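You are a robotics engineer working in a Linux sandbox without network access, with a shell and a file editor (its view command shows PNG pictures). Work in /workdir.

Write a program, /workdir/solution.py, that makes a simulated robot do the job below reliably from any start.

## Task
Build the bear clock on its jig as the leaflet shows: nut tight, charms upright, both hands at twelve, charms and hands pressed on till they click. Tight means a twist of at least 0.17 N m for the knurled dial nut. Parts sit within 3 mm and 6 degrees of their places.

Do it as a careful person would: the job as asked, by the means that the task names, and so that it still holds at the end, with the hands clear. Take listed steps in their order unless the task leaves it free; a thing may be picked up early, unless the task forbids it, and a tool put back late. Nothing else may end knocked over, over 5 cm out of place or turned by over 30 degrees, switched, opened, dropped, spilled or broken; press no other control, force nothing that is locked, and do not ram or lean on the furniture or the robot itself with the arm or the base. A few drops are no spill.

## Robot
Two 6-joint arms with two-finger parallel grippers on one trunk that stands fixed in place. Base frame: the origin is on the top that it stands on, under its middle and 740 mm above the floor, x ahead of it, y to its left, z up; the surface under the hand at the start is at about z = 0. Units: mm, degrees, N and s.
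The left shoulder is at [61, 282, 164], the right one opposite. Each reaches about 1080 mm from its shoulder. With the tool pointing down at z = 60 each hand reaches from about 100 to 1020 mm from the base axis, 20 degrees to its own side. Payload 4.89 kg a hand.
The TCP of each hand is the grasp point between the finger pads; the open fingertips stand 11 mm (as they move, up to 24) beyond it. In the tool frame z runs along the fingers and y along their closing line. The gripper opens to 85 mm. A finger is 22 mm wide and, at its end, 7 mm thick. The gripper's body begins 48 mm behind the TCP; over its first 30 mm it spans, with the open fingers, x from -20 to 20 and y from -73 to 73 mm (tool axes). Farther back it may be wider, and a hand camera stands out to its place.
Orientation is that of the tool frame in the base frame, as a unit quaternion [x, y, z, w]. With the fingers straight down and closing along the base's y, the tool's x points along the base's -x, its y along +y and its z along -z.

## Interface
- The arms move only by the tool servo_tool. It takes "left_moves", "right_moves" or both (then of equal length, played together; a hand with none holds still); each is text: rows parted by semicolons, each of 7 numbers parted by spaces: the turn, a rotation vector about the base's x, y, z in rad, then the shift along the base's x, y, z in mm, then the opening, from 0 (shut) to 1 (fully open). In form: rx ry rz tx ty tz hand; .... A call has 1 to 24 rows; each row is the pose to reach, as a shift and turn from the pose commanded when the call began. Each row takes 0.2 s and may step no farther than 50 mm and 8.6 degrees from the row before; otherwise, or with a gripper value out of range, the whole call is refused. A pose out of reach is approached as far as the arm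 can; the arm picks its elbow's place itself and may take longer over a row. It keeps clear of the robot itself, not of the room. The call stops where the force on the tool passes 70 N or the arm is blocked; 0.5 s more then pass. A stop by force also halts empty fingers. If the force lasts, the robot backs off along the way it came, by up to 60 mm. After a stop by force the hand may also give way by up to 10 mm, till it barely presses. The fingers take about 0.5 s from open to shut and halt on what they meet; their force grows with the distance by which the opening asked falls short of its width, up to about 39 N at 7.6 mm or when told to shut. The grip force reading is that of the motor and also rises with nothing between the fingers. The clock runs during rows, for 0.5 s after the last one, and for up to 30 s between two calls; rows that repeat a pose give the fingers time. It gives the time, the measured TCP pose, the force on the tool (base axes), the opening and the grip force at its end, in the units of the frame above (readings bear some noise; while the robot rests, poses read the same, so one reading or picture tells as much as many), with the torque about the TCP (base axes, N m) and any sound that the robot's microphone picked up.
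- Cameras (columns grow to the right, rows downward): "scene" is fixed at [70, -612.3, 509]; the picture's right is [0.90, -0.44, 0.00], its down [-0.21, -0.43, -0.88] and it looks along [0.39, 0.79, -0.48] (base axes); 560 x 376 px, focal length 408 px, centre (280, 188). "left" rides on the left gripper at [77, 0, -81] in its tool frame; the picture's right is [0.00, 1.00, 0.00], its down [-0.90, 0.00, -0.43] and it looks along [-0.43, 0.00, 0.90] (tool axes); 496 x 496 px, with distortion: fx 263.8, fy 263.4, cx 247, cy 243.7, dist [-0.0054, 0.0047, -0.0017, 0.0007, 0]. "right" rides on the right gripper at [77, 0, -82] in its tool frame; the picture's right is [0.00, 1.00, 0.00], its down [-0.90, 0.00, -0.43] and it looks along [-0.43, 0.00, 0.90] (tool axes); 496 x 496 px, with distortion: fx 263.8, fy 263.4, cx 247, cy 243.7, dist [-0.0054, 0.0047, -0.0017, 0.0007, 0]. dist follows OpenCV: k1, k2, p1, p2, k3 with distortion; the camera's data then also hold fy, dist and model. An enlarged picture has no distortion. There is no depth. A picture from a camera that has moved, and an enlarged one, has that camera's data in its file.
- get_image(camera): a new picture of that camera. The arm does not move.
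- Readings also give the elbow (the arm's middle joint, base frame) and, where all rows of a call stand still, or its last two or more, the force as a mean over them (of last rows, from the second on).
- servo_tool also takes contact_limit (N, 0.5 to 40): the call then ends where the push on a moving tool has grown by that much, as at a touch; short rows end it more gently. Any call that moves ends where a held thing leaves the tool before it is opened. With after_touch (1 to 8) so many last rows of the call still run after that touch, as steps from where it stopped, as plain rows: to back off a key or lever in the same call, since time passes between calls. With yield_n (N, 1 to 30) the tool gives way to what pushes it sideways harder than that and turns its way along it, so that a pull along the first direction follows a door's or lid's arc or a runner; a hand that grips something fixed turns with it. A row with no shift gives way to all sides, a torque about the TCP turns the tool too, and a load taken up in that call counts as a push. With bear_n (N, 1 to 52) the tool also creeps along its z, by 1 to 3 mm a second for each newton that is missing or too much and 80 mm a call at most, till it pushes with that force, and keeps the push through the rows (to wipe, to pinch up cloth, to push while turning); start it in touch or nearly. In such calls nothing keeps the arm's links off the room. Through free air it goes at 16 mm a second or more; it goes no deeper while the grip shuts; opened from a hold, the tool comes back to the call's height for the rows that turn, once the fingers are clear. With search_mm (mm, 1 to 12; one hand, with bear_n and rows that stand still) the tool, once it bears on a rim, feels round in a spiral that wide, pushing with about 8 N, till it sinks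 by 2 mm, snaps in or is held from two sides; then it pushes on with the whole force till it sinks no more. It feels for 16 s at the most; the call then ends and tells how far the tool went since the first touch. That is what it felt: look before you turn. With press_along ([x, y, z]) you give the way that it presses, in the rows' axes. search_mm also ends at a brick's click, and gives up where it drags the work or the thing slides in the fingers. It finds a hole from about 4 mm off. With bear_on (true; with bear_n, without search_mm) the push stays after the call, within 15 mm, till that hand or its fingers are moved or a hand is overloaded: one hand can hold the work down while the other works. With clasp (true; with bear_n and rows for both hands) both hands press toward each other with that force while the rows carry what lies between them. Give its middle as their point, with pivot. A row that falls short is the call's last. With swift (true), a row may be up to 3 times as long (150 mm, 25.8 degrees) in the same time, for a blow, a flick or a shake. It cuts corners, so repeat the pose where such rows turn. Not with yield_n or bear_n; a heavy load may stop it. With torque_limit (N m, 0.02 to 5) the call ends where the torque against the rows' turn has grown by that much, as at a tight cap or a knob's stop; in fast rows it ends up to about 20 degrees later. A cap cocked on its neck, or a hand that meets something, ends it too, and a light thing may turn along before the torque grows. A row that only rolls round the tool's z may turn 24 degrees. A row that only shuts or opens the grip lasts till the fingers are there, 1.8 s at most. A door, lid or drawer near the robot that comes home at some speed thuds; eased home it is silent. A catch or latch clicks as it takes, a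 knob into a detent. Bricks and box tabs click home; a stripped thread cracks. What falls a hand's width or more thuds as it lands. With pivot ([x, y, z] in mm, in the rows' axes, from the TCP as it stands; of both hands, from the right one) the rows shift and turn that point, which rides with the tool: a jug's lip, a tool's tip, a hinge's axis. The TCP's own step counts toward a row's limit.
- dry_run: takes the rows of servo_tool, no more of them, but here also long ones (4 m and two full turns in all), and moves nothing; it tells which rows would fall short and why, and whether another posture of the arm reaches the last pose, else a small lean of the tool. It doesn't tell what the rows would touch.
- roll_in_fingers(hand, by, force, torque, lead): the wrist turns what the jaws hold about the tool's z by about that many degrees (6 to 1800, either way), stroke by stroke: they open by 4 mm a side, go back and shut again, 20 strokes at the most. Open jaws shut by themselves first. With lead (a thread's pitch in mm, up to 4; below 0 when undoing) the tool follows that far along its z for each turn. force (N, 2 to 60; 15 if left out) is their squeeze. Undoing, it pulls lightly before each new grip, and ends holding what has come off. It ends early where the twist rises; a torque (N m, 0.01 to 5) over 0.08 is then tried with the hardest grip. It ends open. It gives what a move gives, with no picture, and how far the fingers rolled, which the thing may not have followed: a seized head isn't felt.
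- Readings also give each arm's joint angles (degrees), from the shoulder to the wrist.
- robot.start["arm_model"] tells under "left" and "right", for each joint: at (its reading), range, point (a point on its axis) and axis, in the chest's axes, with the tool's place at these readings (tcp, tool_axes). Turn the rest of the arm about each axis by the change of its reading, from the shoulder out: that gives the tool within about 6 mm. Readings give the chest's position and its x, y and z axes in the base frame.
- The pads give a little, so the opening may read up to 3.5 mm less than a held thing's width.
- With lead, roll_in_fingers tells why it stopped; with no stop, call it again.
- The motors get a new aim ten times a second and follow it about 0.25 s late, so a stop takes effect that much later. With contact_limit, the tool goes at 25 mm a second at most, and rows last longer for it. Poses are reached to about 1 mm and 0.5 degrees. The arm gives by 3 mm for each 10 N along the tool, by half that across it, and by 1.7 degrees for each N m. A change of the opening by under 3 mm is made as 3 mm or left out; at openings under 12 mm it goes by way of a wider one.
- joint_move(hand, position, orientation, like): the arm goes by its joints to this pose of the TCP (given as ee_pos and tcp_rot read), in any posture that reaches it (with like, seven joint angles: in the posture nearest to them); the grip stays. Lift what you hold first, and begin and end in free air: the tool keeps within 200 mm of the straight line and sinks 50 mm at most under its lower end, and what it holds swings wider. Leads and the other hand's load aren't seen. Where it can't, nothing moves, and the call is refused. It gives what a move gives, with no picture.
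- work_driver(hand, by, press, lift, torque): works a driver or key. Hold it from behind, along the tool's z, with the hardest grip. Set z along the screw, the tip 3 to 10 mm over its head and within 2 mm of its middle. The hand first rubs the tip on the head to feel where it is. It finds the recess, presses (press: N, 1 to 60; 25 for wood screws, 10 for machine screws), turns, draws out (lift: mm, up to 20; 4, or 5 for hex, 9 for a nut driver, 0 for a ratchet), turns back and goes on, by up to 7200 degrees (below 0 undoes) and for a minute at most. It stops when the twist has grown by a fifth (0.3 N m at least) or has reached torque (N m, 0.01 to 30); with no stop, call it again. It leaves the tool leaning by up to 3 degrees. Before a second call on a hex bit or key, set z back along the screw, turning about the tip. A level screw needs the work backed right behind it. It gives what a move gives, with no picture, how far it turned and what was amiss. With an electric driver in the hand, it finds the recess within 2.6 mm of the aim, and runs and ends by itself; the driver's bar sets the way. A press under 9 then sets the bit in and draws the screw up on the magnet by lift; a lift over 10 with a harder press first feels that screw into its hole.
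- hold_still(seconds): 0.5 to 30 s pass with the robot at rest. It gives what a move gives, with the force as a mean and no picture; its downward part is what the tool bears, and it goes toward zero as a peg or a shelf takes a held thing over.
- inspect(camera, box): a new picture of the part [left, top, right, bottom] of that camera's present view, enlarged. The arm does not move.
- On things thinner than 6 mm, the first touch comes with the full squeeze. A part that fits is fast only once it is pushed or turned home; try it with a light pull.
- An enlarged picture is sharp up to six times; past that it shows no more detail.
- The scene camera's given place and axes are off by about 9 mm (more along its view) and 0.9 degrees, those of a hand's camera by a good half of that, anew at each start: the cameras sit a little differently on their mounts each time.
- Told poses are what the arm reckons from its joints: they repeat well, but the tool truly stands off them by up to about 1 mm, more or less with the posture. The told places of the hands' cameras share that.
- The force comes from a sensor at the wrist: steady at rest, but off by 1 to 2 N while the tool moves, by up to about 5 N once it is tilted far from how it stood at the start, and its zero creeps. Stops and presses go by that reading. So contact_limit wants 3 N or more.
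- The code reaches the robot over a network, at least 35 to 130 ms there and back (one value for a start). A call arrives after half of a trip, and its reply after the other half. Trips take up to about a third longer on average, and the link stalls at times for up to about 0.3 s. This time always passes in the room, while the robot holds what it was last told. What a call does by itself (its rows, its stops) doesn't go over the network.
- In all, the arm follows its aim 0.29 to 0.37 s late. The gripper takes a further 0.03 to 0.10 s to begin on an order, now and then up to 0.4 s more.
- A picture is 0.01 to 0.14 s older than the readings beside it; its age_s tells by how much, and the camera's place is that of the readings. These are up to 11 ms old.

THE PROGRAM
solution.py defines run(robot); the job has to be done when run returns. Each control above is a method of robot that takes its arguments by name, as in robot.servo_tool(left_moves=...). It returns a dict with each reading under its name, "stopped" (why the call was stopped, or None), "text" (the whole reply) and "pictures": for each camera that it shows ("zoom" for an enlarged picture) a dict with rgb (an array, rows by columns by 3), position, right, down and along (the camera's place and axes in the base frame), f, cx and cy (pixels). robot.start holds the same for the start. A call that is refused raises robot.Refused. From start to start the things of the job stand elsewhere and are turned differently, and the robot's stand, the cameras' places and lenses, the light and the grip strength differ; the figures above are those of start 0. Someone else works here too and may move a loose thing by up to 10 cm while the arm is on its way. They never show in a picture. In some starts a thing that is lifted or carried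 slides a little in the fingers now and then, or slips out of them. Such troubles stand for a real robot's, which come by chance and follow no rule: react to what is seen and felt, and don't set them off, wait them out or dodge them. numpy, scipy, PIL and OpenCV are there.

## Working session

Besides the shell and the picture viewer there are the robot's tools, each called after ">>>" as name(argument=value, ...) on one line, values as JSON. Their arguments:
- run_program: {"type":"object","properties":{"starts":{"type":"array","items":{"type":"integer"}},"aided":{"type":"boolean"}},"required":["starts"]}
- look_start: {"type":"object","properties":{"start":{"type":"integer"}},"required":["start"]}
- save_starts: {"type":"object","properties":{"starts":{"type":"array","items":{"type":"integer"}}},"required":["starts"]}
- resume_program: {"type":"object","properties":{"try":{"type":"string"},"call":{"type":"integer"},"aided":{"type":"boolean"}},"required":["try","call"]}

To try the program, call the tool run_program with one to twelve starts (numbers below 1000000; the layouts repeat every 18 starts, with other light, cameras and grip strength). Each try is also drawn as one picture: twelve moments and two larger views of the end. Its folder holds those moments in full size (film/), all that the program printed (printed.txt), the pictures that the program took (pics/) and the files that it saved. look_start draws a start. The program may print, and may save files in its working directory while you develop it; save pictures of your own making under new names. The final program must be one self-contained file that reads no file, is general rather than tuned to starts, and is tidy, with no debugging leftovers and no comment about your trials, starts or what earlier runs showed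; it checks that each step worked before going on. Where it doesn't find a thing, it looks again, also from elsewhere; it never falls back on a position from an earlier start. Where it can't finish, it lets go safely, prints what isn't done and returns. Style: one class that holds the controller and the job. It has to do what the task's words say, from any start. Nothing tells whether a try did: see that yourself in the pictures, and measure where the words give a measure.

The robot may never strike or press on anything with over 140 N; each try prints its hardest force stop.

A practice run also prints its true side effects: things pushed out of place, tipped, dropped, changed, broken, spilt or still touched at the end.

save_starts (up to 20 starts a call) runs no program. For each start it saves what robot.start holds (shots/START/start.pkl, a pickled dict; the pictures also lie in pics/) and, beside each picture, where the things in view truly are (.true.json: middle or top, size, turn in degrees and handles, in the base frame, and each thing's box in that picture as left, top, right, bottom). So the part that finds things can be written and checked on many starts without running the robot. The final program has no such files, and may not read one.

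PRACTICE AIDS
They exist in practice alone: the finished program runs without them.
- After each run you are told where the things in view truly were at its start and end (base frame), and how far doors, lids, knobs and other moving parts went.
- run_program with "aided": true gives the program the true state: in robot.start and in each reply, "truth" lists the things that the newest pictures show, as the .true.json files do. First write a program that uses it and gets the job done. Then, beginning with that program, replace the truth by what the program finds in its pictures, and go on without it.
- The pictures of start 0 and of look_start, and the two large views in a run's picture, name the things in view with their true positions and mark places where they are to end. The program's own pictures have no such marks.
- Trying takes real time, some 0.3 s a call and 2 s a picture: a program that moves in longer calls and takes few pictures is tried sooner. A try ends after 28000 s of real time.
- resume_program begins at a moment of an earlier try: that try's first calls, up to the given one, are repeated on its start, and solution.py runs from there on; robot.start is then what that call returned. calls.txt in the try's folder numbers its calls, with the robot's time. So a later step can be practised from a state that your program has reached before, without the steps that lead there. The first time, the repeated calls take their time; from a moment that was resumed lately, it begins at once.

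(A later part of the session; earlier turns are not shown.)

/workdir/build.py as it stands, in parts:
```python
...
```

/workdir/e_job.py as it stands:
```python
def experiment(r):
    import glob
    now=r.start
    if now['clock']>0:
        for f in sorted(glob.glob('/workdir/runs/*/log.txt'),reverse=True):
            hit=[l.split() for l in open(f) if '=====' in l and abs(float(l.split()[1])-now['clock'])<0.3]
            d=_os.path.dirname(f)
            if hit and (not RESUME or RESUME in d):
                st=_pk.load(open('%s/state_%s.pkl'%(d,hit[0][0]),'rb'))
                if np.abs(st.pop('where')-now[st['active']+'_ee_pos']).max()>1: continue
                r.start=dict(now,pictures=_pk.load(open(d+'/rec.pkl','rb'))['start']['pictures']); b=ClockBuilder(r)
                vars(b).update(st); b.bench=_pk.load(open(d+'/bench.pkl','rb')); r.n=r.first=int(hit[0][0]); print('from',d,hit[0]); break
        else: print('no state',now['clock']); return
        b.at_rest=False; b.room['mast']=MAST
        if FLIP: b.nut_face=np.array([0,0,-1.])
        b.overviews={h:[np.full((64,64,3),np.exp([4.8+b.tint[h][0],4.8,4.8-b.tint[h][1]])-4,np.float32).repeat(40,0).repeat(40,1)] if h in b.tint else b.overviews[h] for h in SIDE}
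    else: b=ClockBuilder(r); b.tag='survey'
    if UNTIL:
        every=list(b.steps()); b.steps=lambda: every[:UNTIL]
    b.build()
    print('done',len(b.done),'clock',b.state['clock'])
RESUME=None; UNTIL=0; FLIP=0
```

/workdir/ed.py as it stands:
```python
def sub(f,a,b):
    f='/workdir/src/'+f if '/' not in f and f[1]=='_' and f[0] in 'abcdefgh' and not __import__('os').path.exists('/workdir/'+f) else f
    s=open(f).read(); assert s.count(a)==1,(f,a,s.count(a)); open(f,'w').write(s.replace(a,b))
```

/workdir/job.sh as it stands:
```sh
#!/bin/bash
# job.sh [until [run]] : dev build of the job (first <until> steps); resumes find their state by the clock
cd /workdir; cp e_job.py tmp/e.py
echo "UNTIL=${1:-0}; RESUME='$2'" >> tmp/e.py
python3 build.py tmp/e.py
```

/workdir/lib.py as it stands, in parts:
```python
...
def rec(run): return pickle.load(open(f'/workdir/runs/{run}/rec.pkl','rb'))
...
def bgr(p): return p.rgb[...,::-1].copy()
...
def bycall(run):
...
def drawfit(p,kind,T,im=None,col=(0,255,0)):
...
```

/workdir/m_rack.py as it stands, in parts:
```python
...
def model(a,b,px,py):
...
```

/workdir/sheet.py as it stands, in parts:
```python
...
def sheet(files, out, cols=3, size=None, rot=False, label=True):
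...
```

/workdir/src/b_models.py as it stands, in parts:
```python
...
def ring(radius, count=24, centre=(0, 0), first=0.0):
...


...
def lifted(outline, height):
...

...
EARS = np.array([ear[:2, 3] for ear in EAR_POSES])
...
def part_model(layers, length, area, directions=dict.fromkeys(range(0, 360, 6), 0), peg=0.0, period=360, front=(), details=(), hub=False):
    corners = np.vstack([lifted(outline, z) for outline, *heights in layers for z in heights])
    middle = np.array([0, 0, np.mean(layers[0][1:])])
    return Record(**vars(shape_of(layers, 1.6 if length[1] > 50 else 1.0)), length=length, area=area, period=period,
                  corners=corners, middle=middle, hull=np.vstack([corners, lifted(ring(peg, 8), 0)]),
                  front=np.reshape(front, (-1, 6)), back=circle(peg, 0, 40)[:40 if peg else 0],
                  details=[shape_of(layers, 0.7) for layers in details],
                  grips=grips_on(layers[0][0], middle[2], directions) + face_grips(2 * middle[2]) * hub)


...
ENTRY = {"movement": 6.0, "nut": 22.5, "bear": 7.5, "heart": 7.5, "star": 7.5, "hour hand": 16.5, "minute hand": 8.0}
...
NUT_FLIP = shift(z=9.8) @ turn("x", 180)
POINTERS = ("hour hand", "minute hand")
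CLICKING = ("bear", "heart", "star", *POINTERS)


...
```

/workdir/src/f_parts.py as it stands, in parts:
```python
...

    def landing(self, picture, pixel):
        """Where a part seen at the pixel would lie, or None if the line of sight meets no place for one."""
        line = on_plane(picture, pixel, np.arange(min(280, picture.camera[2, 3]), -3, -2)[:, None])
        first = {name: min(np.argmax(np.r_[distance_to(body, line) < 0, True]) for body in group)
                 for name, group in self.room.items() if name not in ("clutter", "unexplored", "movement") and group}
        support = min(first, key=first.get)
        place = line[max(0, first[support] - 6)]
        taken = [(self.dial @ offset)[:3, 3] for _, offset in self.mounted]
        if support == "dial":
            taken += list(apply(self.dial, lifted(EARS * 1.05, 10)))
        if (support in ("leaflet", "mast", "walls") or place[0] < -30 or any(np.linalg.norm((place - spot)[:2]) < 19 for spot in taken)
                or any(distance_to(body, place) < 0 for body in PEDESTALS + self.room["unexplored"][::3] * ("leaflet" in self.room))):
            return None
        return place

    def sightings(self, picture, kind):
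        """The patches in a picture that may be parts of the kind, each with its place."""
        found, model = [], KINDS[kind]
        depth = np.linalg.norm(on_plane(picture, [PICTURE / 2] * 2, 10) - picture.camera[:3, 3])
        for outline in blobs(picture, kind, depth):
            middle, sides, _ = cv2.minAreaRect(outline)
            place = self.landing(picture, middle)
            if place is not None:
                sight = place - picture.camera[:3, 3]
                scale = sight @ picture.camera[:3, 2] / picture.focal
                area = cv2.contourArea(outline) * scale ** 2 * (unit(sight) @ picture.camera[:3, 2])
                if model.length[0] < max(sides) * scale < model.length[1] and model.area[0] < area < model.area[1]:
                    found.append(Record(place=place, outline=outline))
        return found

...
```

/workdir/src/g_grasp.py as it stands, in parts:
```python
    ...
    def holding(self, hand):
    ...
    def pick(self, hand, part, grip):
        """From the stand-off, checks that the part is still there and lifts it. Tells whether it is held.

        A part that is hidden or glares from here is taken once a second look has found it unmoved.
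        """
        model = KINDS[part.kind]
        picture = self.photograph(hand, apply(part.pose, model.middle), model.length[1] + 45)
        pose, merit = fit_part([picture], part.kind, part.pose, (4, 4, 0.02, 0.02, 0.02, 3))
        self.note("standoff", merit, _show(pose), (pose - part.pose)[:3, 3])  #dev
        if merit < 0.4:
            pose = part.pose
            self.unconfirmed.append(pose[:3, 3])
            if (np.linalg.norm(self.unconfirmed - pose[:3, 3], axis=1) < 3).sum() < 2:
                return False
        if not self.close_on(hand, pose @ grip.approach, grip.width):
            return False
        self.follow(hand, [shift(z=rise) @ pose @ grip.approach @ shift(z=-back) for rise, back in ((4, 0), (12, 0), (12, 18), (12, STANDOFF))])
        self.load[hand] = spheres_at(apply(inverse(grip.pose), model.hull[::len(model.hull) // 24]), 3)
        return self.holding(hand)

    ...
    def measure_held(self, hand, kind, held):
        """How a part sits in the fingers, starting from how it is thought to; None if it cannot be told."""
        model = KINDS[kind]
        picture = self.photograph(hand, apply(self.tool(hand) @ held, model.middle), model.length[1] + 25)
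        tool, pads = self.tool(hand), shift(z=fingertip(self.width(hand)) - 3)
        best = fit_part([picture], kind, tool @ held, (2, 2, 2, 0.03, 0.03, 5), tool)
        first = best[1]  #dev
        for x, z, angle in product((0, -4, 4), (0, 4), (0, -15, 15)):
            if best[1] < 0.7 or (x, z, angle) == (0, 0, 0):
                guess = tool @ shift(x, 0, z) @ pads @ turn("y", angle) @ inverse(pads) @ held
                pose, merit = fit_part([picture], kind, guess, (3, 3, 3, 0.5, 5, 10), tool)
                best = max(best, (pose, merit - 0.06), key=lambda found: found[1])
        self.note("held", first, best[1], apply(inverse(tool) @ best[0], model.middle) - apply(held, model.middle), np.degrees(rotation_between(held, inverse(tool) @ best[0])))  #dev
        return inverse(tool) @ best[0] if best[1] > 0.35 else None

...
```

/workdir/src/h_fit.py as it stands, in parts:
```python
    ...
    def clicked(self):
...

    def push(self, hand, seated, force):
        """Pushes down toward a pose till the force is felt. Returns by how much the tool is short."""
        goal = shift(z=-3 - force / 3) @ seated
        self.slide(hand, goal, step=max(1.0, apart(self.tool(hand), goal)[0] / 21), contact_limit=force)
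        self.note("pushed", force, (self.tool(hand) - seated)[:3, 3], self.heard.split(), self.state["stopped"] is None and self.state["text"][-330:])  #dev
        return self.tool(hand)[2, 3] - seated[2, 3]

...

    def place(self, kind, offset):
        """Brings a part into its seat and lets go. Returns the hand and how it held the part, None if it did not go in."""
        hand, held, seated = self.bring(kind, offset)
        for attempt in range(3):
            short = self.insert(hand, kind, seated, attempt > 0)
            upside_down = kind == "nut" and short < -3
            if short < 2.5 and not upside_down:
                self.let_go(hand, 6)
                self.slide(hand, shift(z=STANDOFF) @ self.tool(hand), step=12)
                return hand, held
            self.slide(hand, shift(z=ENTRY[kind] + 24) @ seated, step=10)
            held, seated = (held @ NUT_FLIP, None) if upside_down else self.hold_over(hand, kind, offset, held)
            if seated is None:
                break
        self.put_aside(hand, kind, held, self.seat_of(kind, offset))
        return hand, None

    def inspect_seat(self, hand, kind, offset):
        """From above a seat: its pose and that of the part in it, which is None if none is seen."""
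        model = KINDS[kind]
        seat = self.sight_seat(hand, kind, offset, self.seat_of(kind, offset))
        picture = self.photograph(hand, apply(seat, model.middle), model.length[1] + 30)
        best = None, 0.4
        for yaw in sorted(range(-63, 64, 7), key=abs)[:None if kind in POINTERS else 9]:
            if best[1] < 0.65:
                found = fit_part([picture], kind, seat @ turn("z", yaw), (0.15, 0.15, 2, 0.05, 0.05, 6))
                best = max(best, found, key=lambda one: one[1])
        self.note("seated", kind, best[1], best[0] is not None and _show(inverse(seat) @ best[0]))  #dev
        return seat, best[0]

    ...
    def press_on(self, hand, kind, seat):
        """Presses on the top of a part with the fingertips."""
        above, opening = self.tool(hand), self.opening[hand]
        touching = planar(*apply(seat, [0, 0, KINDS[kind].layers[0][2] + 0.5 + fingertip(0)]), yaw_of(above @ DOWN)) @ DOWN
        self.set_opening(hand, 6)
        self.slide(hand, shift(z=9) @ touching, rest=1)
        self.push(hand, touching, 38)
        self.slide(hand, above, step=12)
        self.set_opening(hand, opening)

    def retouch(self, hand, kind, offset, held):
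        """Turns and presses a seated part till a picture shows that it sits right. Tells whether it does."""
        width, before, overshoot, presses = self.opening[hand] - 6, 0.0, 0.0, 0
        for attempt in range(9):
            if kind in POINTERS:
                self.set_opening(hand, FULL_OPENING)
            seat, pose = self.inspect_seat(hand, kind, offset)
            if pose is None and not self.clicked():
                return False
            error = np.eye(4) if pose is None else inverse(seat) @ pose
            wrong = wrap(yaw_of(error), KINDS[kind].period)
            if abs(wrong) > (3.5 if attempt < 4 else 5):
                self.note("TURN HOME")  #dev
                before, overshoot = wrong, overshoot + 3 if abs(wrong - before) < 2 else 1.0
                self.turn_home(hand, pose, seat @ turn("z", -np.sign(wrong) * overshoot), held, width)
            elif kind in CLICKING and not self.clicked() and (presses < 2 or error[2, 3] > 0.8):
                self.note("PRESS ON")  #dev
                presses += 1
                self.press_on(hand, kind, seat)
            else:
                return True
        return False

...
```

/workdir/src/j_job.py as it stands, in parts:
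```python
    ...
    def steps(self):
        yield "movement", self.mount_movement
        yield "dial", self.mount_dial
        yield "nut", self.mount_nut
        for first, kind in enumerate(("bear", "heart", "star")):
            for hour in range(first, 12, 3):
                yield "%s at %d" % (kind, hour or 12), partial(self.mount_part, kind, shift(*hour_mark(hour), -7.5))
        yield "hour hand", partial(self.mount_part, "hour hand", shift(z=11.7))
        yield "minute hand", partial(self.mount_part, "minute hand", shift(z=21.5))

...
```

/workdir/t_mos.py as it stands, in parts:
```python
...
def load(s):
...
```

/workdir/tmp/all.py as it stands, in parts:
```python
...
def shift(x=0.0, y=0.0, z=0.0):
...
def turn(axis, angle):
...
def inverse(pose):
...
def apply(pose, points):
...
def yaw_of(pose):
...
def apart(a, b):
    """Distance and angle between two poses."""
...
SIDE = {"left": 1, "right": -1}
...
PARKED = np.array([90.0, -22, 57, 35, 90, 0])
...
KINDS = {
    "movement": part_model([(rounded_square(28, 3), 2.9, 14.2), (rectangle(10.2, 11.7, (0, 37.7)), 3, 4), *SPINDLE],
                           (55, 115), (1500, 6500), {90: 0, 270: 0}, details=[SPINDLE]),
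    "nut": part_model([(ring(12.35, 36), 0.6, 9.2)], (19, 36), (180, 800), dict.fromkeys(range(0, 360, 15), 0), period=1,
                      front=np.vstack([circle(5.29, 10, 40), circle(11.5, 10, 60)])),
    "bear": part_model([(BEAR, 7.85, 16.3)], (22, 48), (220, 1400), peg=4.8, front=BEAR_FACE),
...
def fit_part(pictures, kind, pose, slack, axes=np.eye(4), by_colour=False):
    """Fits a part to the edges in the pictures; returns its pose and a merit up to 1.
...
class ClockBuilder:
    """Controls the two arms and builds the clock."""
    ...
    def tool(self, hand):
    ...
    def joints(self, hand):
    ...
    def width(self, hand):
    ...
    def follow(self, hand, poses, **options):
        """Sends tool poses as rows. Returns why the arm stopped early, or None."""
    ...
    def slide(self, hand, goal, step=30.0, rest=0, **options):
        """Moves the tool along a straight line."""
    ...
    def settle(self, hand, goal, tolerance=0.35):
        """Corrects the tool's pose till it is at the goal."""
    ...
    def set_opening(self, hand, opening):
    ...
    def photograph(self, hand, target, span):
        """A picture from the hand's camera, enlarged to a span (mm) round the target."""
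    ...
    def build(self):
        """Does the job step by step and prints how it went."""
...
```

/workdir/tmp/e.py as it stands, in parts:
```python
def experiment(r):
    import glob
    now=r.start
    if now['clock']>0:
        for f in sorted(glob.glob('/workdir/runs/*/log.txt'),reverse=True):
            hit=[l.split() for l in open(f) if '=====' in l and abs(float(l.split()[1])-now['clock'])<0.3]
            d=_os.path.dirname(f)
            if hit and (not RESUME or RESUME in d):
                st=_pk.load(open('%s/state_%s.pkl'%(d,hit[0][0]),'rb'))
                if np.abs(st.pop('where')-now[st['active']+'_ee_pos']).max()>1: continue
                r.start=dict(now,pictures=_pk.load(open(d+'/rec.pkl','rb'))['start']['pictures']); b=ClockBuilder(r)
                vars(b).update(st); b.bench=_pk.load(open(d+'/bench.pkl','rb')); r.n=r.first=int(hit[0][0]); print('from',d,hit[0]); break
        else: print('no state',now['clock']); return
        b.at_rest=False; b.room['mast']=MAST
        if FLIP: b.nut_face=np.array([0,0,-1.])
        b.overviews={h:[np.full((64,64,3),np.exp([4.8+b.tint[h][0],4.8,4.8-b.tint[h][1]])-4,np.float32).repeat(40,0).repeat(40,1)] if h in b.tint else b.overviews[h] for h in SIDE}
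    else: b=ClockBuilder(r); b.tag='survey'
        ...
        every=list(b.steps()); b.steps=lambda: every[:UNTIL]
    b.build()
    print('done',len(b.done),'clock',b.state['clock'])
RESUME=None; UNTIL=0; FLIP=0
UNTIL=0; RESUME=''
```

```bash
cd /workdir && export OMP_NUM_THREADS=1 && cp -r src tmp/src_031
python3 - <<'E'
from ed import sub
sub('/workdir/src/b_models.py',"""                  corners=corners, middle=middle, hull=np.vstack([corners, lifted(ring(peg, 8), 0)]),
""","""                  corners=corners, middle=middle, centre=(corners.min(0) + corners.max(0)) / 2,
                  hull=np.vstack([corners, lifted(ring(peg, 8), 0)]),
""")
sub('/workdir/src/b_models.py',"""POINTERS = ("hour hand", "minute hand")
CLICKING = ("bear", "heart", "star", *POINTERS)
""","""CHARMS, POINTERS = ("bear", "heart", "star"), ("hour hand", "minute hand")
CLICKING = CHARMS + POINTERS
""")
sub('/workdir/src/j_job.py','enumerate(("bear", "heart", "star"))','enumerate(CHARMS)')
sub('/workdir/src/g_grasp.py',"self.photograph(hand, apply(part.pose, model.middle), model.length[1] + 45)","self.photograph(hand, apply(part.pose, model.centre), model.length[1] + 45)")
sub('/workdir/src/g_grasp.py',"self.photograph(hand, apply(self.tool(hand) @ held, model.middle), model.length[1] + 25)","self.photograph(hand, apply(self.tool(hand) @ held, model.centre), model.length[1] + 25)")
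sub('/workdir/src/h_fit.py',"self.photograph(hand, apply(seat, model.middle), model.length[1] + 30)","self.photograph(hand, apply(seat, model.centre), model.length[1] + 30)")
sub('/workdir/src/f_parts.py',"def landing(self, picture, pixel):","def landing(self, picture, pixel, kind):")
sub('/workdir/src/f_parts.py',"self.landing(picture, middle)","self.landing(picture, middle, kind)")
sub('/workdir/src/f_parts.py',"""        taken = [(self.dial @ offset)[:3, 3] for _, offset in self.mounted]
        if support == "dial":
            taken += list(apply(self.dial, lifted(EARS * 1.05, 10)))
        if (support in ("leaflet", "mast", "walls") or place[0] < -30 or any(np.linalg.norm((place - spot)[:2]) < 19 for spot in taken)
""","""        taken = [((self.dial @ offset)[:3, 3], 19 if name == kind else 10 * (kind not in POINTERS)) for name, offset in self.mounted]
        if support == "dial":
            taken += [(spot, 19) for spot in apply(self.dial, lifted(EARS * 1.05, 10))]
        if (support in ("leaflet", "mast", "walls") or place[0] < -30 or any(np.linalg.norm((place - spot)[:2]) < radius for spot, radius in taken)
""")
s=open('/workdir/src/h_fit.py').read()
a=s.index('    def push(self'); b=s.index('    def place(self')
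s=s[:a]+'''    def push(self, hand, seated, force, depth):
        """Pushes down, at most by a depth past a pose, till the force is felt. Returns by how much the tool is short."""
        goal = shift(z=-depth) @ seated
        self.slide(hand, goal, step=max(1.0, apart(self.tool(hand), goal)[0] / 21), contact_limit=force)
        self.note("pushed", force, (self.tool(hand) - seated)[:3, 3], self.heard.split(), self.state["stopped"] is not None)  #dev
        return self.tool(hand)[2, 3] - seated[2, 3]

    def insert(self, hand, kind, seated, feel):
        """Lowers the held part into its seat; with feel, it feels round for the way in. Returns by how much it is short.

        A clock hand is only threaded on: once it has clicked, it cannot be set straight.
        """
        above = shift(z=ENTRY[kind] + 3) @ seated
        self.slide(hand, above)
        self.settle(hand, above)
        self.heard = ""
        force, depth = (22, 10) if kind in CHARMS else (7, 5)
        if kind in POINTERS:
            seated, depth, feel = shift(z=2) @ seated, 1, True
        short = self.push(hand, seated, force, depth)
        if feel and short > 2.5 and not self.clicked() and self.holding(hand):
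            self.follow(hand, [self.tool(hand)] * 2, bear_n=force, search_mm=3, press_along=[0, 0, -1])
            short = self.tool(hand)[2, 3] - seated[2, 3]
            self.note("SEARCHED", (self.tool(hand) - seated)[:3, 3], self.heard.split())  #dev
        if kind in CHARMS and short < 4.5 and not self.clicked():
            short = self.push(hand, seated, 32, 14)
        return 0.0 if self.clicked() else short

'''+s[b:]
open('/workdir/src/h_fit.py','w').write(s)
sub('/workdir/src/h_fit.py',"""        self.set_opening(hand, 6)
        self.slide(hand, shift(z=9) @ touching, rest=1)
        self.push(hand, touching, 38)
""","""        self.set_opening(hand, 9 if kind == "hour hand" else 6)
        self.slide(hand, shift(z=12) @ touching, rest=1)
        self.settle(hand, shift(z=12) @ touching, 0.7)
        self.push(hand, touching, 38, 15)
""")
sub('/workdir/src/h_fit.py',"""        for attempt in range(9):
            if kind in POINTERS:""","""        for attempt in range(12):
            if kind in POINTERS:""")
sub('/workdir/src/h_fit.py',"if abs(wrong) > (3.5 if attempt < 4 else 5):","if abs(wrong) > min(5, (2 if kind in POINTERS and not self.clicked() else 3.5) + attempt / 3):")
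sub('/workdir/e_job.py',"""        else: print('no state',now['clock']); return
""","""        else:
            d='/workdir/runs/'+RESUME; hit=[l.split() for l in open(d+'/log.txt') if '=====' in l and float(l.split()[1])<now['clock']][-1]
            st=_pk.load(open('%s/state_%s.pkl'%(d,hit[0]),'rb')); st.pop('where')
            r.start=dict(now,pictures=_pk.load(open(d+'/rec.pkl','rb'))['start']['pictures']); b=ClockBuilder(r)
            vars(b).update(st); b.bench=_pk.load(open(d+'/bench.pkl','rb')); b.opening={h:now[h+'_gripper_width'] for h in SIDE}; print('mid-step from',d,hit)
            b.active=min(SIDE,key=lambda h:-np.abs(b.joints(h)-PARKED).max()); b.hints[' '.join(hit[3:]).split(' at')[0]]=[Record(place=b.jig[:3,3]+[0,0,85],votes=1)]
""")
E
./job.sh 0 031_start69; awk '/=====/' runs/031_start69/log.txt | tail -2
```

```text
2066 lines
 662 1199.8 ===== star at 11
 692 1243.6 ===== hour hand
```

>>> resume_program(try="031_start69", call=692)

```text
start 69: the program ran to its end; ended at 1429 s after 118 calls; force stops 0; side effects: none; picture: runs/032_start69/film.png
truly, at the start (base frame, mm): clock movement middle [453.0, 411.0, 27.0], turned -16.0 degrees; bear dial middle [212.0, 562.0, 65.0], turned -107.0 degrees; knurled dial nut middle [416.0, 151.0, 5.0], turned -62.0 degrees; pegged bear middle [78.0, 211.0, 9.0], turned -81.0 degrees; pegged bear middle [180.0, 63.0, 16.0], turned -85.0 degrees; pegged bear middle [180.0, 7.0, 16.0], turned -97.0 degrees; pegged bear middle [163.0, -124.0, 9.0], turned 24.0 degrees; pegged heart middle [91.0, 46.0, 9.0], turned 179.0 degrees; pegged heart middle [237.0, 177.0, 9.0], turned 58.0 degrees; pegged heart middle [423.0, 286.0, 9.0], turned -23.0 degrees; pegged heart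 middle [25.0, 208.0, 9.0], turned 91.0 degrees; pegged star middle [309.0, -139.0, 9.0], turned -12.0 degrees; pegged star middle [380.0, 85.0, 9.0], turned -83.0 degrees; pegged star middle [536.0, 103.0, 9.0], turned 105.0 degrees; pegged star middle [434.0, 97.0, 9.0], turned -85.0 degrees; hour hand middle [483.0, 6.0, 5.0], turned -82.0 degrees
truly, at the end (base frame, mm): clock movement middle [267.0, 310.0, 73.0], turned -90.0 degrees; bear dial middle [259.0, 310.0, 67.0], turned -89.0 degrees; knurled dial nut middle [256.0, 310.0, 76.0], turned -168.0 degrees; pegged bear middle [343.0, 311.0, 73.0], turned -88.0 degrees; pegged bear middle [171.0, 308.0, 73.0], turned -89.0 degrees; pegged bear middle [258.0, 224.0, 73.0], turned -89.0 degrees; pegged bear middle [255.0, 396.0, 73.0], turned -89.0 degrees; pegged heart middle [297.0, 385.0, 73.0], turned -90.0 degrees; pegged heart middle [330.0, 268.0, 73.0], turned -90.0 degrees; pegged heart middle [213.0, 234.0, 73.0], turned -86.0 degrees; pegged heart middle [180.0, 351.0, 73.0], turned -86.0 degrees; pegged star middle [330.0, 352.0, 73.0], turned -162.0 degrees; pegged star middle [298.0, 235.0, 73.0], turned 126.0 degrees; pegged star middle [212.0, 385.0, 73.0], turned -16.0 degrees; pegged star middle [181.0, 265.0, 73.0], turned 127.0 degrees; hour hand middle [277.0, 310.0, 87.0], turned -89.0 degrees
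mid-step from /workdir/runs/031_start69 ['692', '1243.6', '=====', 'hour', 'hand']
The clock is built.
done 17 clock 1428.9
cpu 8 s
```

```bash
cd /workdir && cat > lg.sh <<'E'
#!/bin/bash
# lg.sh RUN [step-prefix] : short log
awk -v k="===== $2" '/=====/{if(k!="===== ")f=0} index($0,k){f=1} f && $1 ~ /^[0-9]+$/' /workdir/runs/$1/log.txt | grep -vE "^ *[0-9]+ +[0-9.]+ (base|down) " | sed 's/  */ /g; s/np.float64//g' | cut -c1-${W:-125}
E
chmod +x lg.sh; ./lg.sh 032_start69; ./job.sh 0 031_start78
```

```text
 0 1243.9 ===== hour hand
 6 1252.8 examined hour hand [255.84 309.01 85. ] 0 0.0 False
 30 1295.6 examined hour hand [478.42 8.03 10.05] 2 0.94 ('(463.0 2.2 1.0 yaw -81.6 tilt 0.0)', (1.0))
 30 1295.6 grip right True cost 6.61 dir 90 pitch 0.0 own 3.4
 38 1312.2 standoff 0.87 (462.6 3.9 0.0 yaw -81.7 tilt 0.0) [-0.43 1.71 0. ]
 41 1317.0 shut 16.0 15.93
 45 1322.7 held 0.36 0.42 [ 0.84 -0.01 -1.09] [-0.01 1.73 1.21]
 50 1331.2 pushed 7 [ 0.38 0.31 -0.7 ] [] False
 56 1336.9 seated hour hand 0.64 (-0.1 0.0 1.9 yaw -10.5 tilt 0.0)
 56 1336.9 TURN HOME
 60 1343.7 shut 16.0 15.6
 67 1350.9 seated hour hand 0.66 (-0.1 0.0 1.8 yaw -0.1 tilt 0.0)
 67 1350.9 PRESS ON
 70 1360.2 pushed 38 [-0.1 1.38 -1. ] ['snap'] False
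 76 1365.5 seated hour hand 0.91 (-0.1 -0.0 0.1 yaw 0.0 tilt 0.0)
 76 1365.5 ===== minute hand
 82 1375.4 examined minute hand [ 397.47 -155.08 10.08] 2 0.82 ('(405.3 -186.5 0.1 yaw 18.3 tilt 0.0)', (0.1))
 82 1375.4 grip right True cost 4.09 dir 90 pitch 0.0 own 3.4
 87 1381.4 standoff 0.72 (405.7 -186.5 0.0 yaw 18.2 tilt 0.0) [ 0.32 -0.01 0. ]
 90 1385.9 shut 16.0 15.91
 94 1392.7 held 0.6 0.7 [ 0.68 0.31 -2.72] [0.01 1.95 1.26]
 101 1401.8 pushed 7 [ 0.48 0.61 -0.37] [] False
 107 1407.5 seated minute hand 0.62 (-0.1 -0.0 1.9 yaw -0.1 tilt 0.0)
 107 1407.5 PRESS ON
 110 1416.0 pushed 38 [0.58 0.05 0.16] ['snap'] False
 116 1421.4 seated minute hand 0.74 (-0.1 -0.0 -0.1 yaw 0.9 tilt 0.0)
2066 lines
```

>>> resume_program(try="031_start78", call=787)

```text
start 78: the program ran to its end; ended at 1344 s after 2 calls; force stops 0; side effects: none; picture: runs/033_start78/film.png
truly, at the start (base frame, mm): clock movement middle [449.0, 711.0, 27.0], turned -132.0 degrees; bear dial middle [320.0, 1053.0, 65.0], turned -80.0 degrees; knurled dial nut middle [425.0, 622.0, 5.0], turned -57.0 degrees; pegged bear middle [156.0, 676.0, 9.0], turned 30.0 degrees; pegged bear middle [193.0, 404.0, 9.0], turned -73.0 degrees; pegged heart middle [534.0, 485.0, 9.0], turned -2.0 degrees; pegged heart middle [414.0, 525.0, 9.0], turned 158.0 degrees; pegged heart middle [481.0, 439.0, 9.0], turned 150.0 degrees; pegged heart middle [281.0, 337.0, 9.0], turned -79.0 degrees; pegged star middle [432.0, 834.0, 9.0], turned -108.0 degrees; pegged star middle [429.0, 341.0, 9.0], turned -53.0 degrees; pegged star middle [354.0, 561.0, 9.0], turned -65.0 degrees; pegged star middle [368.0, 656.0, 9.0], turned 94.0 degrees; hour hand middle [507.0, 527.0, 5.0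], turned -77.0 degrees; minute hand middle [412.0, 454.0, 6.0], turned 177.0 degrees; wooden block middle [322.0, 1053.0, 30.0], turned -80.0 degrees
truly, at the end (base frame, mm): clock movement middle [267.0, 810.0, 73.0], turned -90.0 degrees; bear dial middle [259.0, 810.0, 67.0], turned -89.0 degrees; knurled dial nut middle [256.0, 810.0, 76.0], turned -166.0 degrees; pegged bear middle [343.0, 811.0, 73.0], turned -89.0 degrees; pegged bear middle [171.0, 809.0, 73.0], turned -89.0 degrees; pegged bear middle [258.0, 724.0, 73.0], turned -89.0 degrees; pegged bear middle [256.0, 896.0, 73.0], turned -88.0 degrees; pegged heart middle [213.0, 735.0, 73.0], turned -88.0 degrees; pegged heart middle [330.0, 768.0, 73.0], turned -88.0 degrees; pegged heart middle [180.0, 852.0, 73.0], turned -88.0 degrees; pegged heart middle [297.0, 885.0, 73.0], turned -87.0 degrees; pegged star middle [298.0, 735.0, 73.0], turned 126.0 degrees; pegged star middle [182.0, 765.0, 73.0], turned -160.0 degrees; pegged star middle [212.0, 885.0, 73.0], turned -17.0 degrees; hour hand middle [277.0, 810.0, 87.0], turned -89.0 degrees; minute hand middle [269.0, 817.0, 82.0], turned 60.0 degrees
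mid-step from /workdir/runs/031_start78 ['747', '1285.7', '=====', 'minute', 'hand']
Stopped, as 1.00235 is not a number from 0 to 1. Not done: minute hand.
The hand stays where it is, as 1.00235 is not a number from 0 to 1.
done 16 clock 1342.9
cpu 0 s
```

```bash
cd /workdir && export OMP_NUM_THREADS=1 && sed -i "s/b.opening={h:now\[h+'_gripper_width'\] for h in SIDE}/b.opening={h:min(85.,now[h+'_gripper_width']) for h in SIDE}/" e_job.py && cat > t_held.py <<'E'
from lib import *
ims=[]
for run,c,kind,d in (('032_start69',45,'hour hand',90),('032_start69',94,'minute hand',90),('031_start71',819,'hour hand',90),('031_start65',766,'hour hand',90)):
    p=bycall(run)[c]; m=KINDS[kind]; p.camera=getattr(p,'camera',p.told)
    G=[g for g in m.grips if g.pitch==0 and g.plain]
    best=[]
    for g in G:
        if g.cost>3.5: continue
        held=inverse(g.pose)
        for yaw in (0,-7,7,-14,14):
            T,me=fit_part([p],kind,p.tool@held@turn('z',yaw),(2,2,2,0.03,0.03,5),p.tool); best.append((round(me,2),yaw,round(yaw_of(inverse(p.tool@held)@T),1),T))
    best.sort(key=lambda b:-b[0]); print(run,c,[b[:3] for b in best[:4]])
    ims+=[bgr(p),drawfit(p,kind,best[0][3])]
sheet(ims,'tmp/a.png',4,400)
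E
python3 t_held.py
```

```text
032_start69 45 [(np.float64(0.78), -14, np.float64(-10.1)), (np.float64(0.78), -7, np.float64(-10.0)), (np.float64(0.77), -7, np.float64(-10.1)), (np.float64(0.76), -14, np.float64(-10.1))]
032_start69 94 [(np.float64(0.66), -7, np.float64(-8.4)), (np.float64(0.63), 14, np.float64(14.6)), (np.float64(0.6), 0, np.float64(-1.3)), (np.float64(0.6), 0, np.float64(-1.3))]
031_start71 819 [(np.float64(0.76), 7, np.float64(11.3)), (np.float64(0.76), 14, np.float64(11.3)), (np.float64(0.71), 7, np.float64(11.2)), (np.float64(0.69), 14, np.float64(11.2))]
031_start65 766 [(np.float64(0.84), 14, np.float64(12.8)), (np.float64(0.83), 7, np.float64(12.7)), (np.float64(0.74), 7, np.float64(12.7)), (np.float64(0.73), 14, np.float64(12.8))]
```

View /workdir/tmp/a.png

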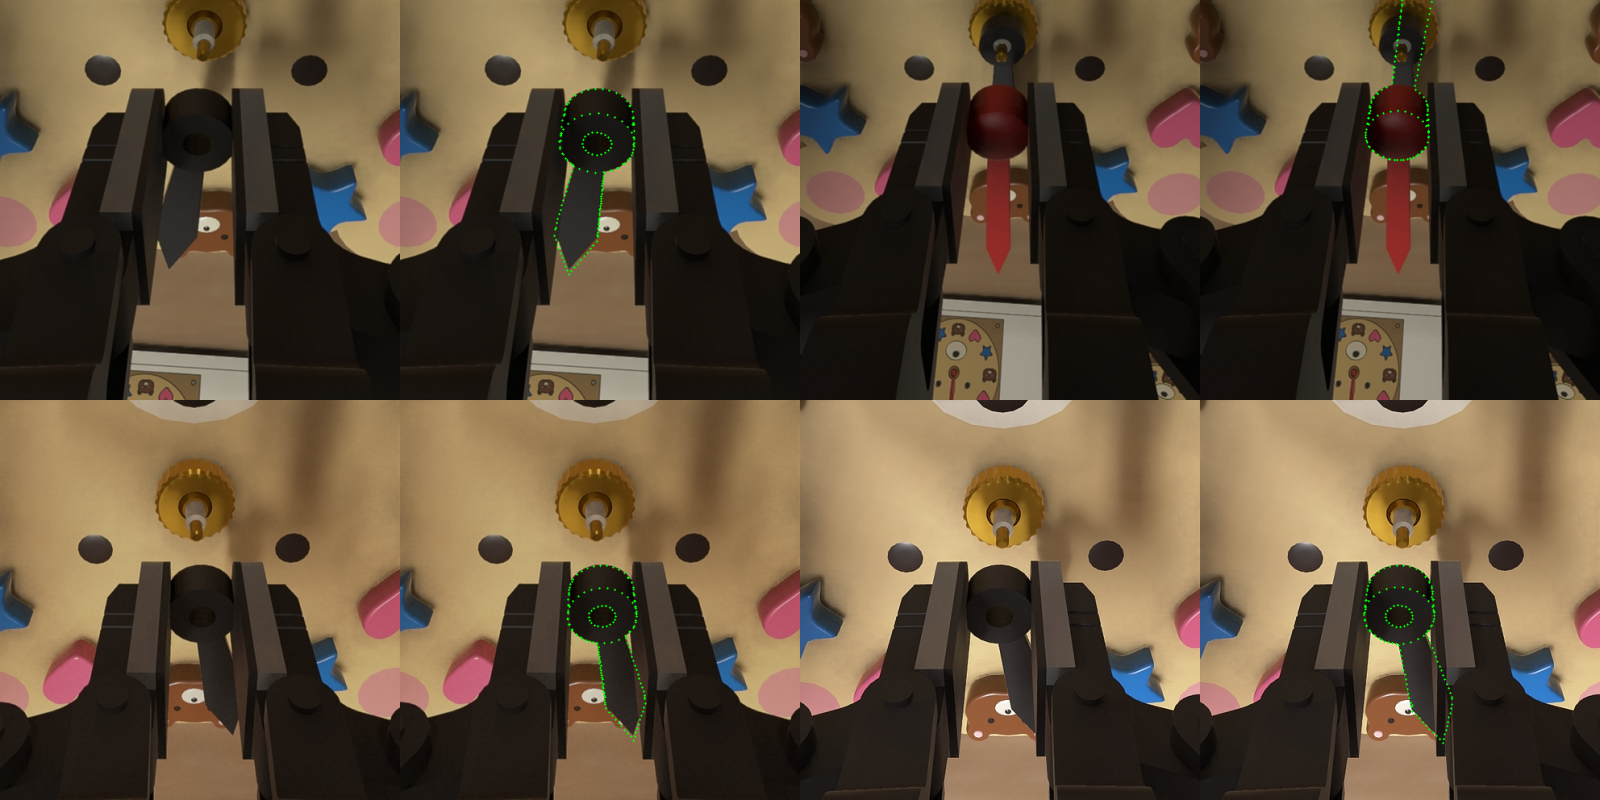

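```bash
cd /workdir && export OMP_NUM_THREADS=1 && python3 - <<'E'
import glob,re,numpy as np
out=[]
for d in sorted(glob.glob('runs/03[01]_start*')):
    L=[l for l in open(d+'/log.txt') if l.split() and l.split()[0].isdigit()]; step=''
    for i,l in enumerate(L):
        w=l.split()
        if w[2]=='=====': step=w[3]
        if w[2]=='held' :
            v=[float(x) for x in re.findall(r'-?\d+\.?\d*',l)][2:]
            if np.linalg.norm(v[2:5])>3.5 or v[1]<0.55:
                nx=[x for x in L[i+1:i+3] if 'pushed' in x or 'set down' in x]
                print(d[5:],w[0],step,v[:2],v[2:5],v[5:8],'->',re.sub(r'\s+',' ',nx[0][12:60]) if nx else '')
E
```

```text
030_start56 393 heart [0.55, 0.72] [-2.35, 0.47, 2.86] [-0.29, 16.13, 1.93] -> set down [480. 378.82 0. ] short 0 lean 3.8
030_start63 344 bear [0.0, 0.0] [0.0, -0.0, 0.0] [0.0, 0.0, 0.0] -> set down [580. -20.67 0. ] short 0 lean -30
030_start68 79 movement [0.54, 0.54] [-0.04, -0.0, 0.31] [0.0, -0.0, 0.07] -> pushed 7 [0.06 0.5 5.65] [] False 
030_start68 290 bear [0.29, 0.67] [5.89, -2.33, -0.66] [0.21, -0.11, -11.42] -> pushed 22 [-0.09 0.45 -1.19] ['snap'] ripper_wi
031_start58 516 heart [0.0, 0.0] [-0.0, 0.0, -0.0] [0.0, 0.0, -0.0] -> set down [560. -59.32 0. ] short 0 lean -20
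031_start58 633 star [0.12, 0.15] [-3.54, -0.51, 3.57] [1.99, 21.08, -15.14] -> set down [580. 40.68 0. ] short 0 lean 20.
031_start61 329 bear [0.0, 0.14] [4.57, -0.64, 4.39] [1.15, -12.1, 8.4] -> set down [380. 230.01 0. ] short 0 lean -10
031_start61 442 heart [0.52, 0.68] [-4.35, 1.95, 6.14] [0.28, 10.76, -2.14] -> set down [600. 490.01 0. ] short 0 lean 29.
031_start61 757 star [0.62, 0.68] [0.07, -0.43, -3.91] [-0.37, 5.35, 1.51] -> 
031_start62 474 bear [0.85, 0.85] [-2.68, -1.97, 3.09] [0.0, -0.0, 0.05] -> pushed 22 [ 0.21 -0.16 -0.81] ['snap'] False 
031_start62 679 heart [0.0, 0.44] [-0.69, -1.15, 4.03] [-1.1, -15.12, -8.33] -> set down [520. 418.2 0. ] short 0 lean -4.8 d
031_start62 815 star [0.15, 0.79] [-1.08, 0.27, -7.64] [-0.03, -0.63, 0.14] -> 
031_start65 766 hour [0.49, 0.5] [0.38, -0.48, -0.86] [-0.02, 0.75, -9.12] -> pushed 22 [ 0.39 -0.12 -0.87] ['snap'] gripper_w
031_start69 567 star [0.79, 0.79] [0.75, -0.23, -3.71] [0.0, -0.0, 0.16] -> pushed 22 [0.14 0.09 5.12] [] False 
031_start71 819 hour [0.45, 0.5] [0.28, 0.24, -1.19] [0.0, 1.81, 0.56] -> pushed 22 [ 0.49 -0.1 -0.4 ] ['snap'] False 
031_start78 773 minute [0.68, 0.7] [5.28, 0.64, -5.09] [0.04, -4.97, -0.08] -> pushed 22 [-2.03 1.42 2.3 ] [] False 
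```

```bash
cd /workdir && export OMP_NUM_THREADS=1 && python3 - <<'E'
from ed import sub
sub('/workdir/src/g_grasp.py',"""        for x, z, angle in product((0, -4, 4), (0, 4), (0, -15, 15)):
            if best[1] < 0.7 or (x, z, angle) == (0, 0, 0):
                guess = tool @ shift(x, 0, z) @ pads @ turn("y", angle) @ inverse(pads) @ held
                pose, merit = fit_part([picture], kind, guess, (3, 3, 3, 0.5, 5, 10), tool)
                best = max(best, (pose, merit - 0.06), key=lambda found: found[1])
""","""        for x, z, pitch, yaw in product((0, -4, 4), (0, 4), (0, -15, 15), (0, -8, 8, -15, 15) if kind in POINTERS else [0]):
            if best[1] < 0.7 or (x, z, pitch) == (0, 0, 0):
                guess = tool @ shift(x, 0, z) @ pads @ turn("y", pitch) @ inverse(pads) @ held @ turn("z", yaw)
                pose, merit = fit_part([picture], kind, guess, (3, 3, 3, 0.5, 5, 10), tool)
                slid = np.linalg.norm(apply(pose - tool @ held, model.middle))
                best = max(best, (pose, merit - 0.04 - 0.012 * slid), key=lambda found: found[1])
""")
E
./job.sh 0 031_start78
```

```text
2067 lines
```

>>> resume_program(try="031_start78", call=787)

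```text
start 78: the program ran to its end; ended at 1502 s after 103 calls; force stops 0; side effects: none; picture: runs/034_start78/film.png
truly, at the start (base frame, mm): clock movement middle [449.0, 711.0, 27.0], turned -132.0 degrees; bear dial middle [320.0, 1053.0, 65.0], turned -80.0 degrees; knurled dial nut middle [425.0, 622.0, 5.0], turned -57.0 degrees; pegged bear middle [156.0, 676.0, 9.0], turned 30.0 degrees; pegged bear middle [193.0, 404.0, 9.0], turned -73.0 degrees; pegged heart middle [534.0, 485.0, 9.0], turned -2.0 degrees; pegged heart middle [414.0, 525.0, 9.0], turned 158.0 degrees; pegged heart middle [481.0, 439.0, 9.0], turned 150.0 degrees; pegged heart middle [281.0, 337.0, 9.0], turned -79.0 degrees; pegged star middle [432.0, 834.0, 9.0], turned -108.0 degrees; pegged star middle [429.0, 341.0, 9.0], turned -53.0 degrees; pegged star middle [354.0, 561.0, 9.0], turned -65.0 degrees; pegged star middle [368.0, 656.0, 9.0], turned 94.0 degrees; hour hand middle [507.0, 527.0, 5.0], turned -77.0 degrees; minute hand middle [412.0, 454.0, 6.0], turned 177.0 degrees; wooden block middle [322.0, 1053.0, 30.0], turned -80.0 degrees
truly, at the end (base frame, mm): clock movement middle [266.0, 810.0, 73.0], turned -90.0 degrees; bear dial middle [258.0, 810.0, 67.0], turned -89.0 degrees; knurled dial nut middle [255.0, 810.0, 76.0], turned -166.0 degrees; pegged bear middle [342.0, 811.0, 73.0], turned -89.0 degrees; pegged bear middle [170.0, 809.0, 73.0], turned -90.0 degrees; pegged bear middle [257.0, 724.0, 73.0], turned -89.0 degrees; pegged bear middle [255.0, 896.0, 73.0], turned -88.0 degrees; pegged heart middle [212.0, 735.0, 73.0], turned -88.0 degrees; pegged heart middle [329.0, 768.0, 73.0], turned -88.0 degrees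; pegged heart middle [179.0, 852.0, 73.0], turned -88.0 degrees; pegged heart middle [297.0, 885.0, 73.0], turned -88.0 degrees; pegged star middle [298.0, 735.0, 73.0], turned 126.0 degrees; pegged star middle [330.0, 853.0, 73.0], turned -161.0 degrees; pegged star middle [182.0, 765.0, 73.0], turned -161.0 degrees; pegged star middle [212.0, 886.0, 73.0], turned -17.0 degrees; hour hand middle [276.0, 811.0, 87.0], turned -89.0 degrees
mid-step from /workdir/runs/031_start78 ['747', '1285.7', '=====', 'minute', 'hand']
The clock is built.
done 17 clock 1501.7
cpu 13 s
```

```bash
cd /workdir && ./lg.sh 034_start78 | head -60
```

```text
 0 1342.9 ===== minute hand
 6 1350.9 examined minute hand [269.14 815.6 82. ] 2 0.69 ('(242.0 833.3 85.4 yaw -16.0 tilt 170.1)', (1.4))
 6 1350.9 grip left False cost 25.91 dir -90 pitch 130.0 own 8.05
 12 1361.1 standoff 0.58 (238.8 835.6 84.0 yaw -16.0 tilt 170.1) [-3.25 2.34 0. ]
 15 1365.5 shut 16.0 15.91
 18 1368.2 held 0.44 0.78 [-1.42 1.46 -0.22] [6.25 2.59 8.27]
 19 1371.2 MOVE FAILED left stopped in row 5 (left hand): the held thing left the tool; the commanded pose is now the measure
 19 1371.2 RECOVER minute hand [238.9 844.8 155.7] stopped in row 5 (left hand): the held thing left the tool; the commanded 
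 44 1412.6 examined minute hand [291.82 883.91 92. ] 2 0.64 ('(283.1 850.5 84.2 yaw -116.0 tilt 178.3)', (1.1))
 44 1412.6 grip left False cost 27.18 dir 66 pitch 130.0 own 12.05
 49 1420.8 standoff 0.5 (283.8 846.9 83.1 yaw -116.8 tilt 178.3) [ 0.7 -3.54 0. ]
 52 1425.2 shut 16.0 15.91
 55 1427.9 held 0.49 0.61 [-0.61 1.22 -1.39] [-5.77 -3.71 4.42]
 57 1436.6 set down [440. 570.81 0. ] short 60 lean 133.63 drop 10.37
 67 1448.6 examined minute hand [440.32 608.56 10.75] 2 0.9 ('(442.1 583.0 0.7 yaw 5.1 tilt 0.0)', (0.7))
 67 1448.6 grip left True cost -15.96 dir 90 pitch 0.0 own 3.4
 72 1454.4 standoff 0.62 (441.9 583.3 0.0 yaw 5.0 tilt 0.0) [-0.29 0.26 0. ]
 75 1458.9 shut 16.0 15.91
 79 1465.1 held 0.77 0.77 [ 1.91 0.83 -0.97] [0. 0. 0.4]
 86 1473.7 pushed 7 [-0.13 0.22 0.1 ] [] False
 92 1479.2 seated minute hand 0.68 (-0.0 -0.0 2.3 yaw -0.3 tilt 0.0)
 92 1479.2 PRESS ON
 95 1487.7 pushed 38 [0.08 0.62 0.37] ['snap'] True
 101 1492.8 seated minute hand 0.72 (-0.0 -0.0 0.3 yaw -0.1 tilt 0.0)
```

```bash
cd /workdir && export OMP_NUM_THREADS=1 && cat > t_slip.py <<'E'
from lib import *
for d in sorted(sum([glob.glob(f'/workdir/runs/{r}_start*') for r in sys.argv[1:]],[])):
    R=pickle.load(open(d+'/rec.pkl','rb')); steps=[(int(l.split()[0]),l.split()[3]) for l in open(d+'/log.txt') if '=====' in l]; out=[]
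    for i,(n,k,r) in enumerate(R['calls']):
        if isinstance(r,dict):
            s=str(r.get('stopped')); t=r.get('text','')
            st=[b for a,b in steps if a<=i][-1:] 
            if 'left the tool' in s:
                h='left' if 'left hand' in s else 'right'; out.append('%s@%d z%d'%(st[0],i+1,r[h+'_ee_pos'][2]))
            elif 'leant' in t or ('stopped' in s and 'contact' not in s and 'touch' not in s and n=='servo_tool' and not k.get('contact_limit') and not k.get('search_mm')): out.append('!!%s@%d %s'%(st,i+1,s[:70]))
    print(d.split('/')[-1],out)
E
python3 t_slip.py 030 031 | cut -c1-330
```

```text
030_start56 ["!!['heart']@389 None", "!!['heart']@391 None"]
030_start58 []
030_start61 []
030_start62 ["!!['dial']@117 None", "!!['dial']@118 None", 'dial@122 z181', "!!['dial']@131 None"]
030_start63 []
030_start64 []
030_start65 ['dial@117 z142']
030_start67 ["!!['heart']@378 stopped in row 3 (left hand): the arm was blocked (upper arm on someth", "!!['heart']@379 None"]
030_start68 []
030_start69 ['minute@647 z143']
030_start70 []
030_start71 ['dial@116 z135']
031_start58 []
031_start61 ['star@841 z123']
031_start62 []
031_start65 ['hour@741 z77']
031_start67 []
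031_start69 ['bear@329 z107']
031_start71 []
031_start72 []
031_start73 []
031_start75 []
031_start77 []
031_start78 []
```

```bash
cd /workdir && python3 - <<'E'
from ed import sub
sub('/workdir/e_job.py',"    b.build()\n","    if DROP: hook(b)\n    b.build()\n")
sub('/workdir/e_job.py',"RESUME=None;","""def hook(b):
    "practice only: lets go of a carried part at a random moment, to exercise the recovery"
    import random,collections
    rnd=random.Random(int(np.asarray(b.robot.start['pictures']['left']['rgb'],int).sum())); orig=b.follow; n=collections.Counter()
    def follow(hand,poses,**o):
        kind=b.tag.split(' at')[0]
        if b.holding(hand) and len(poses)>5 and not o and not n[b.tag] and rnd.random()<DROP.get(kind,DROP.get('*',0)):
            n[b.tag]+=1; orig(hand,poses[:rnd.randrange(2,len(poses))]); b.note('TEST DROP',b.tool(hand)[:3,3])
            b.opening[hand]=min(85,b.width(hand)+14); orig(hand,[b.tool(hand)]*3); b.opening[hand]=0; orig(hand,[b.tool(hand)]*3)
            return 'dropped'
        return orig(hand,poses,**o)
    b.follow=follow
DROP=None; RESUME=None;""")
sub('/workdir/job.sh',"python3 build.py","[ -n \"$DROP\" ] && echo \"DROP=$DROP\" >> tmp/e.py\npython3 build.py")
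E
DROP="{'dial':0.55}" ./job.sh 2
```

```text
2081 lines
```

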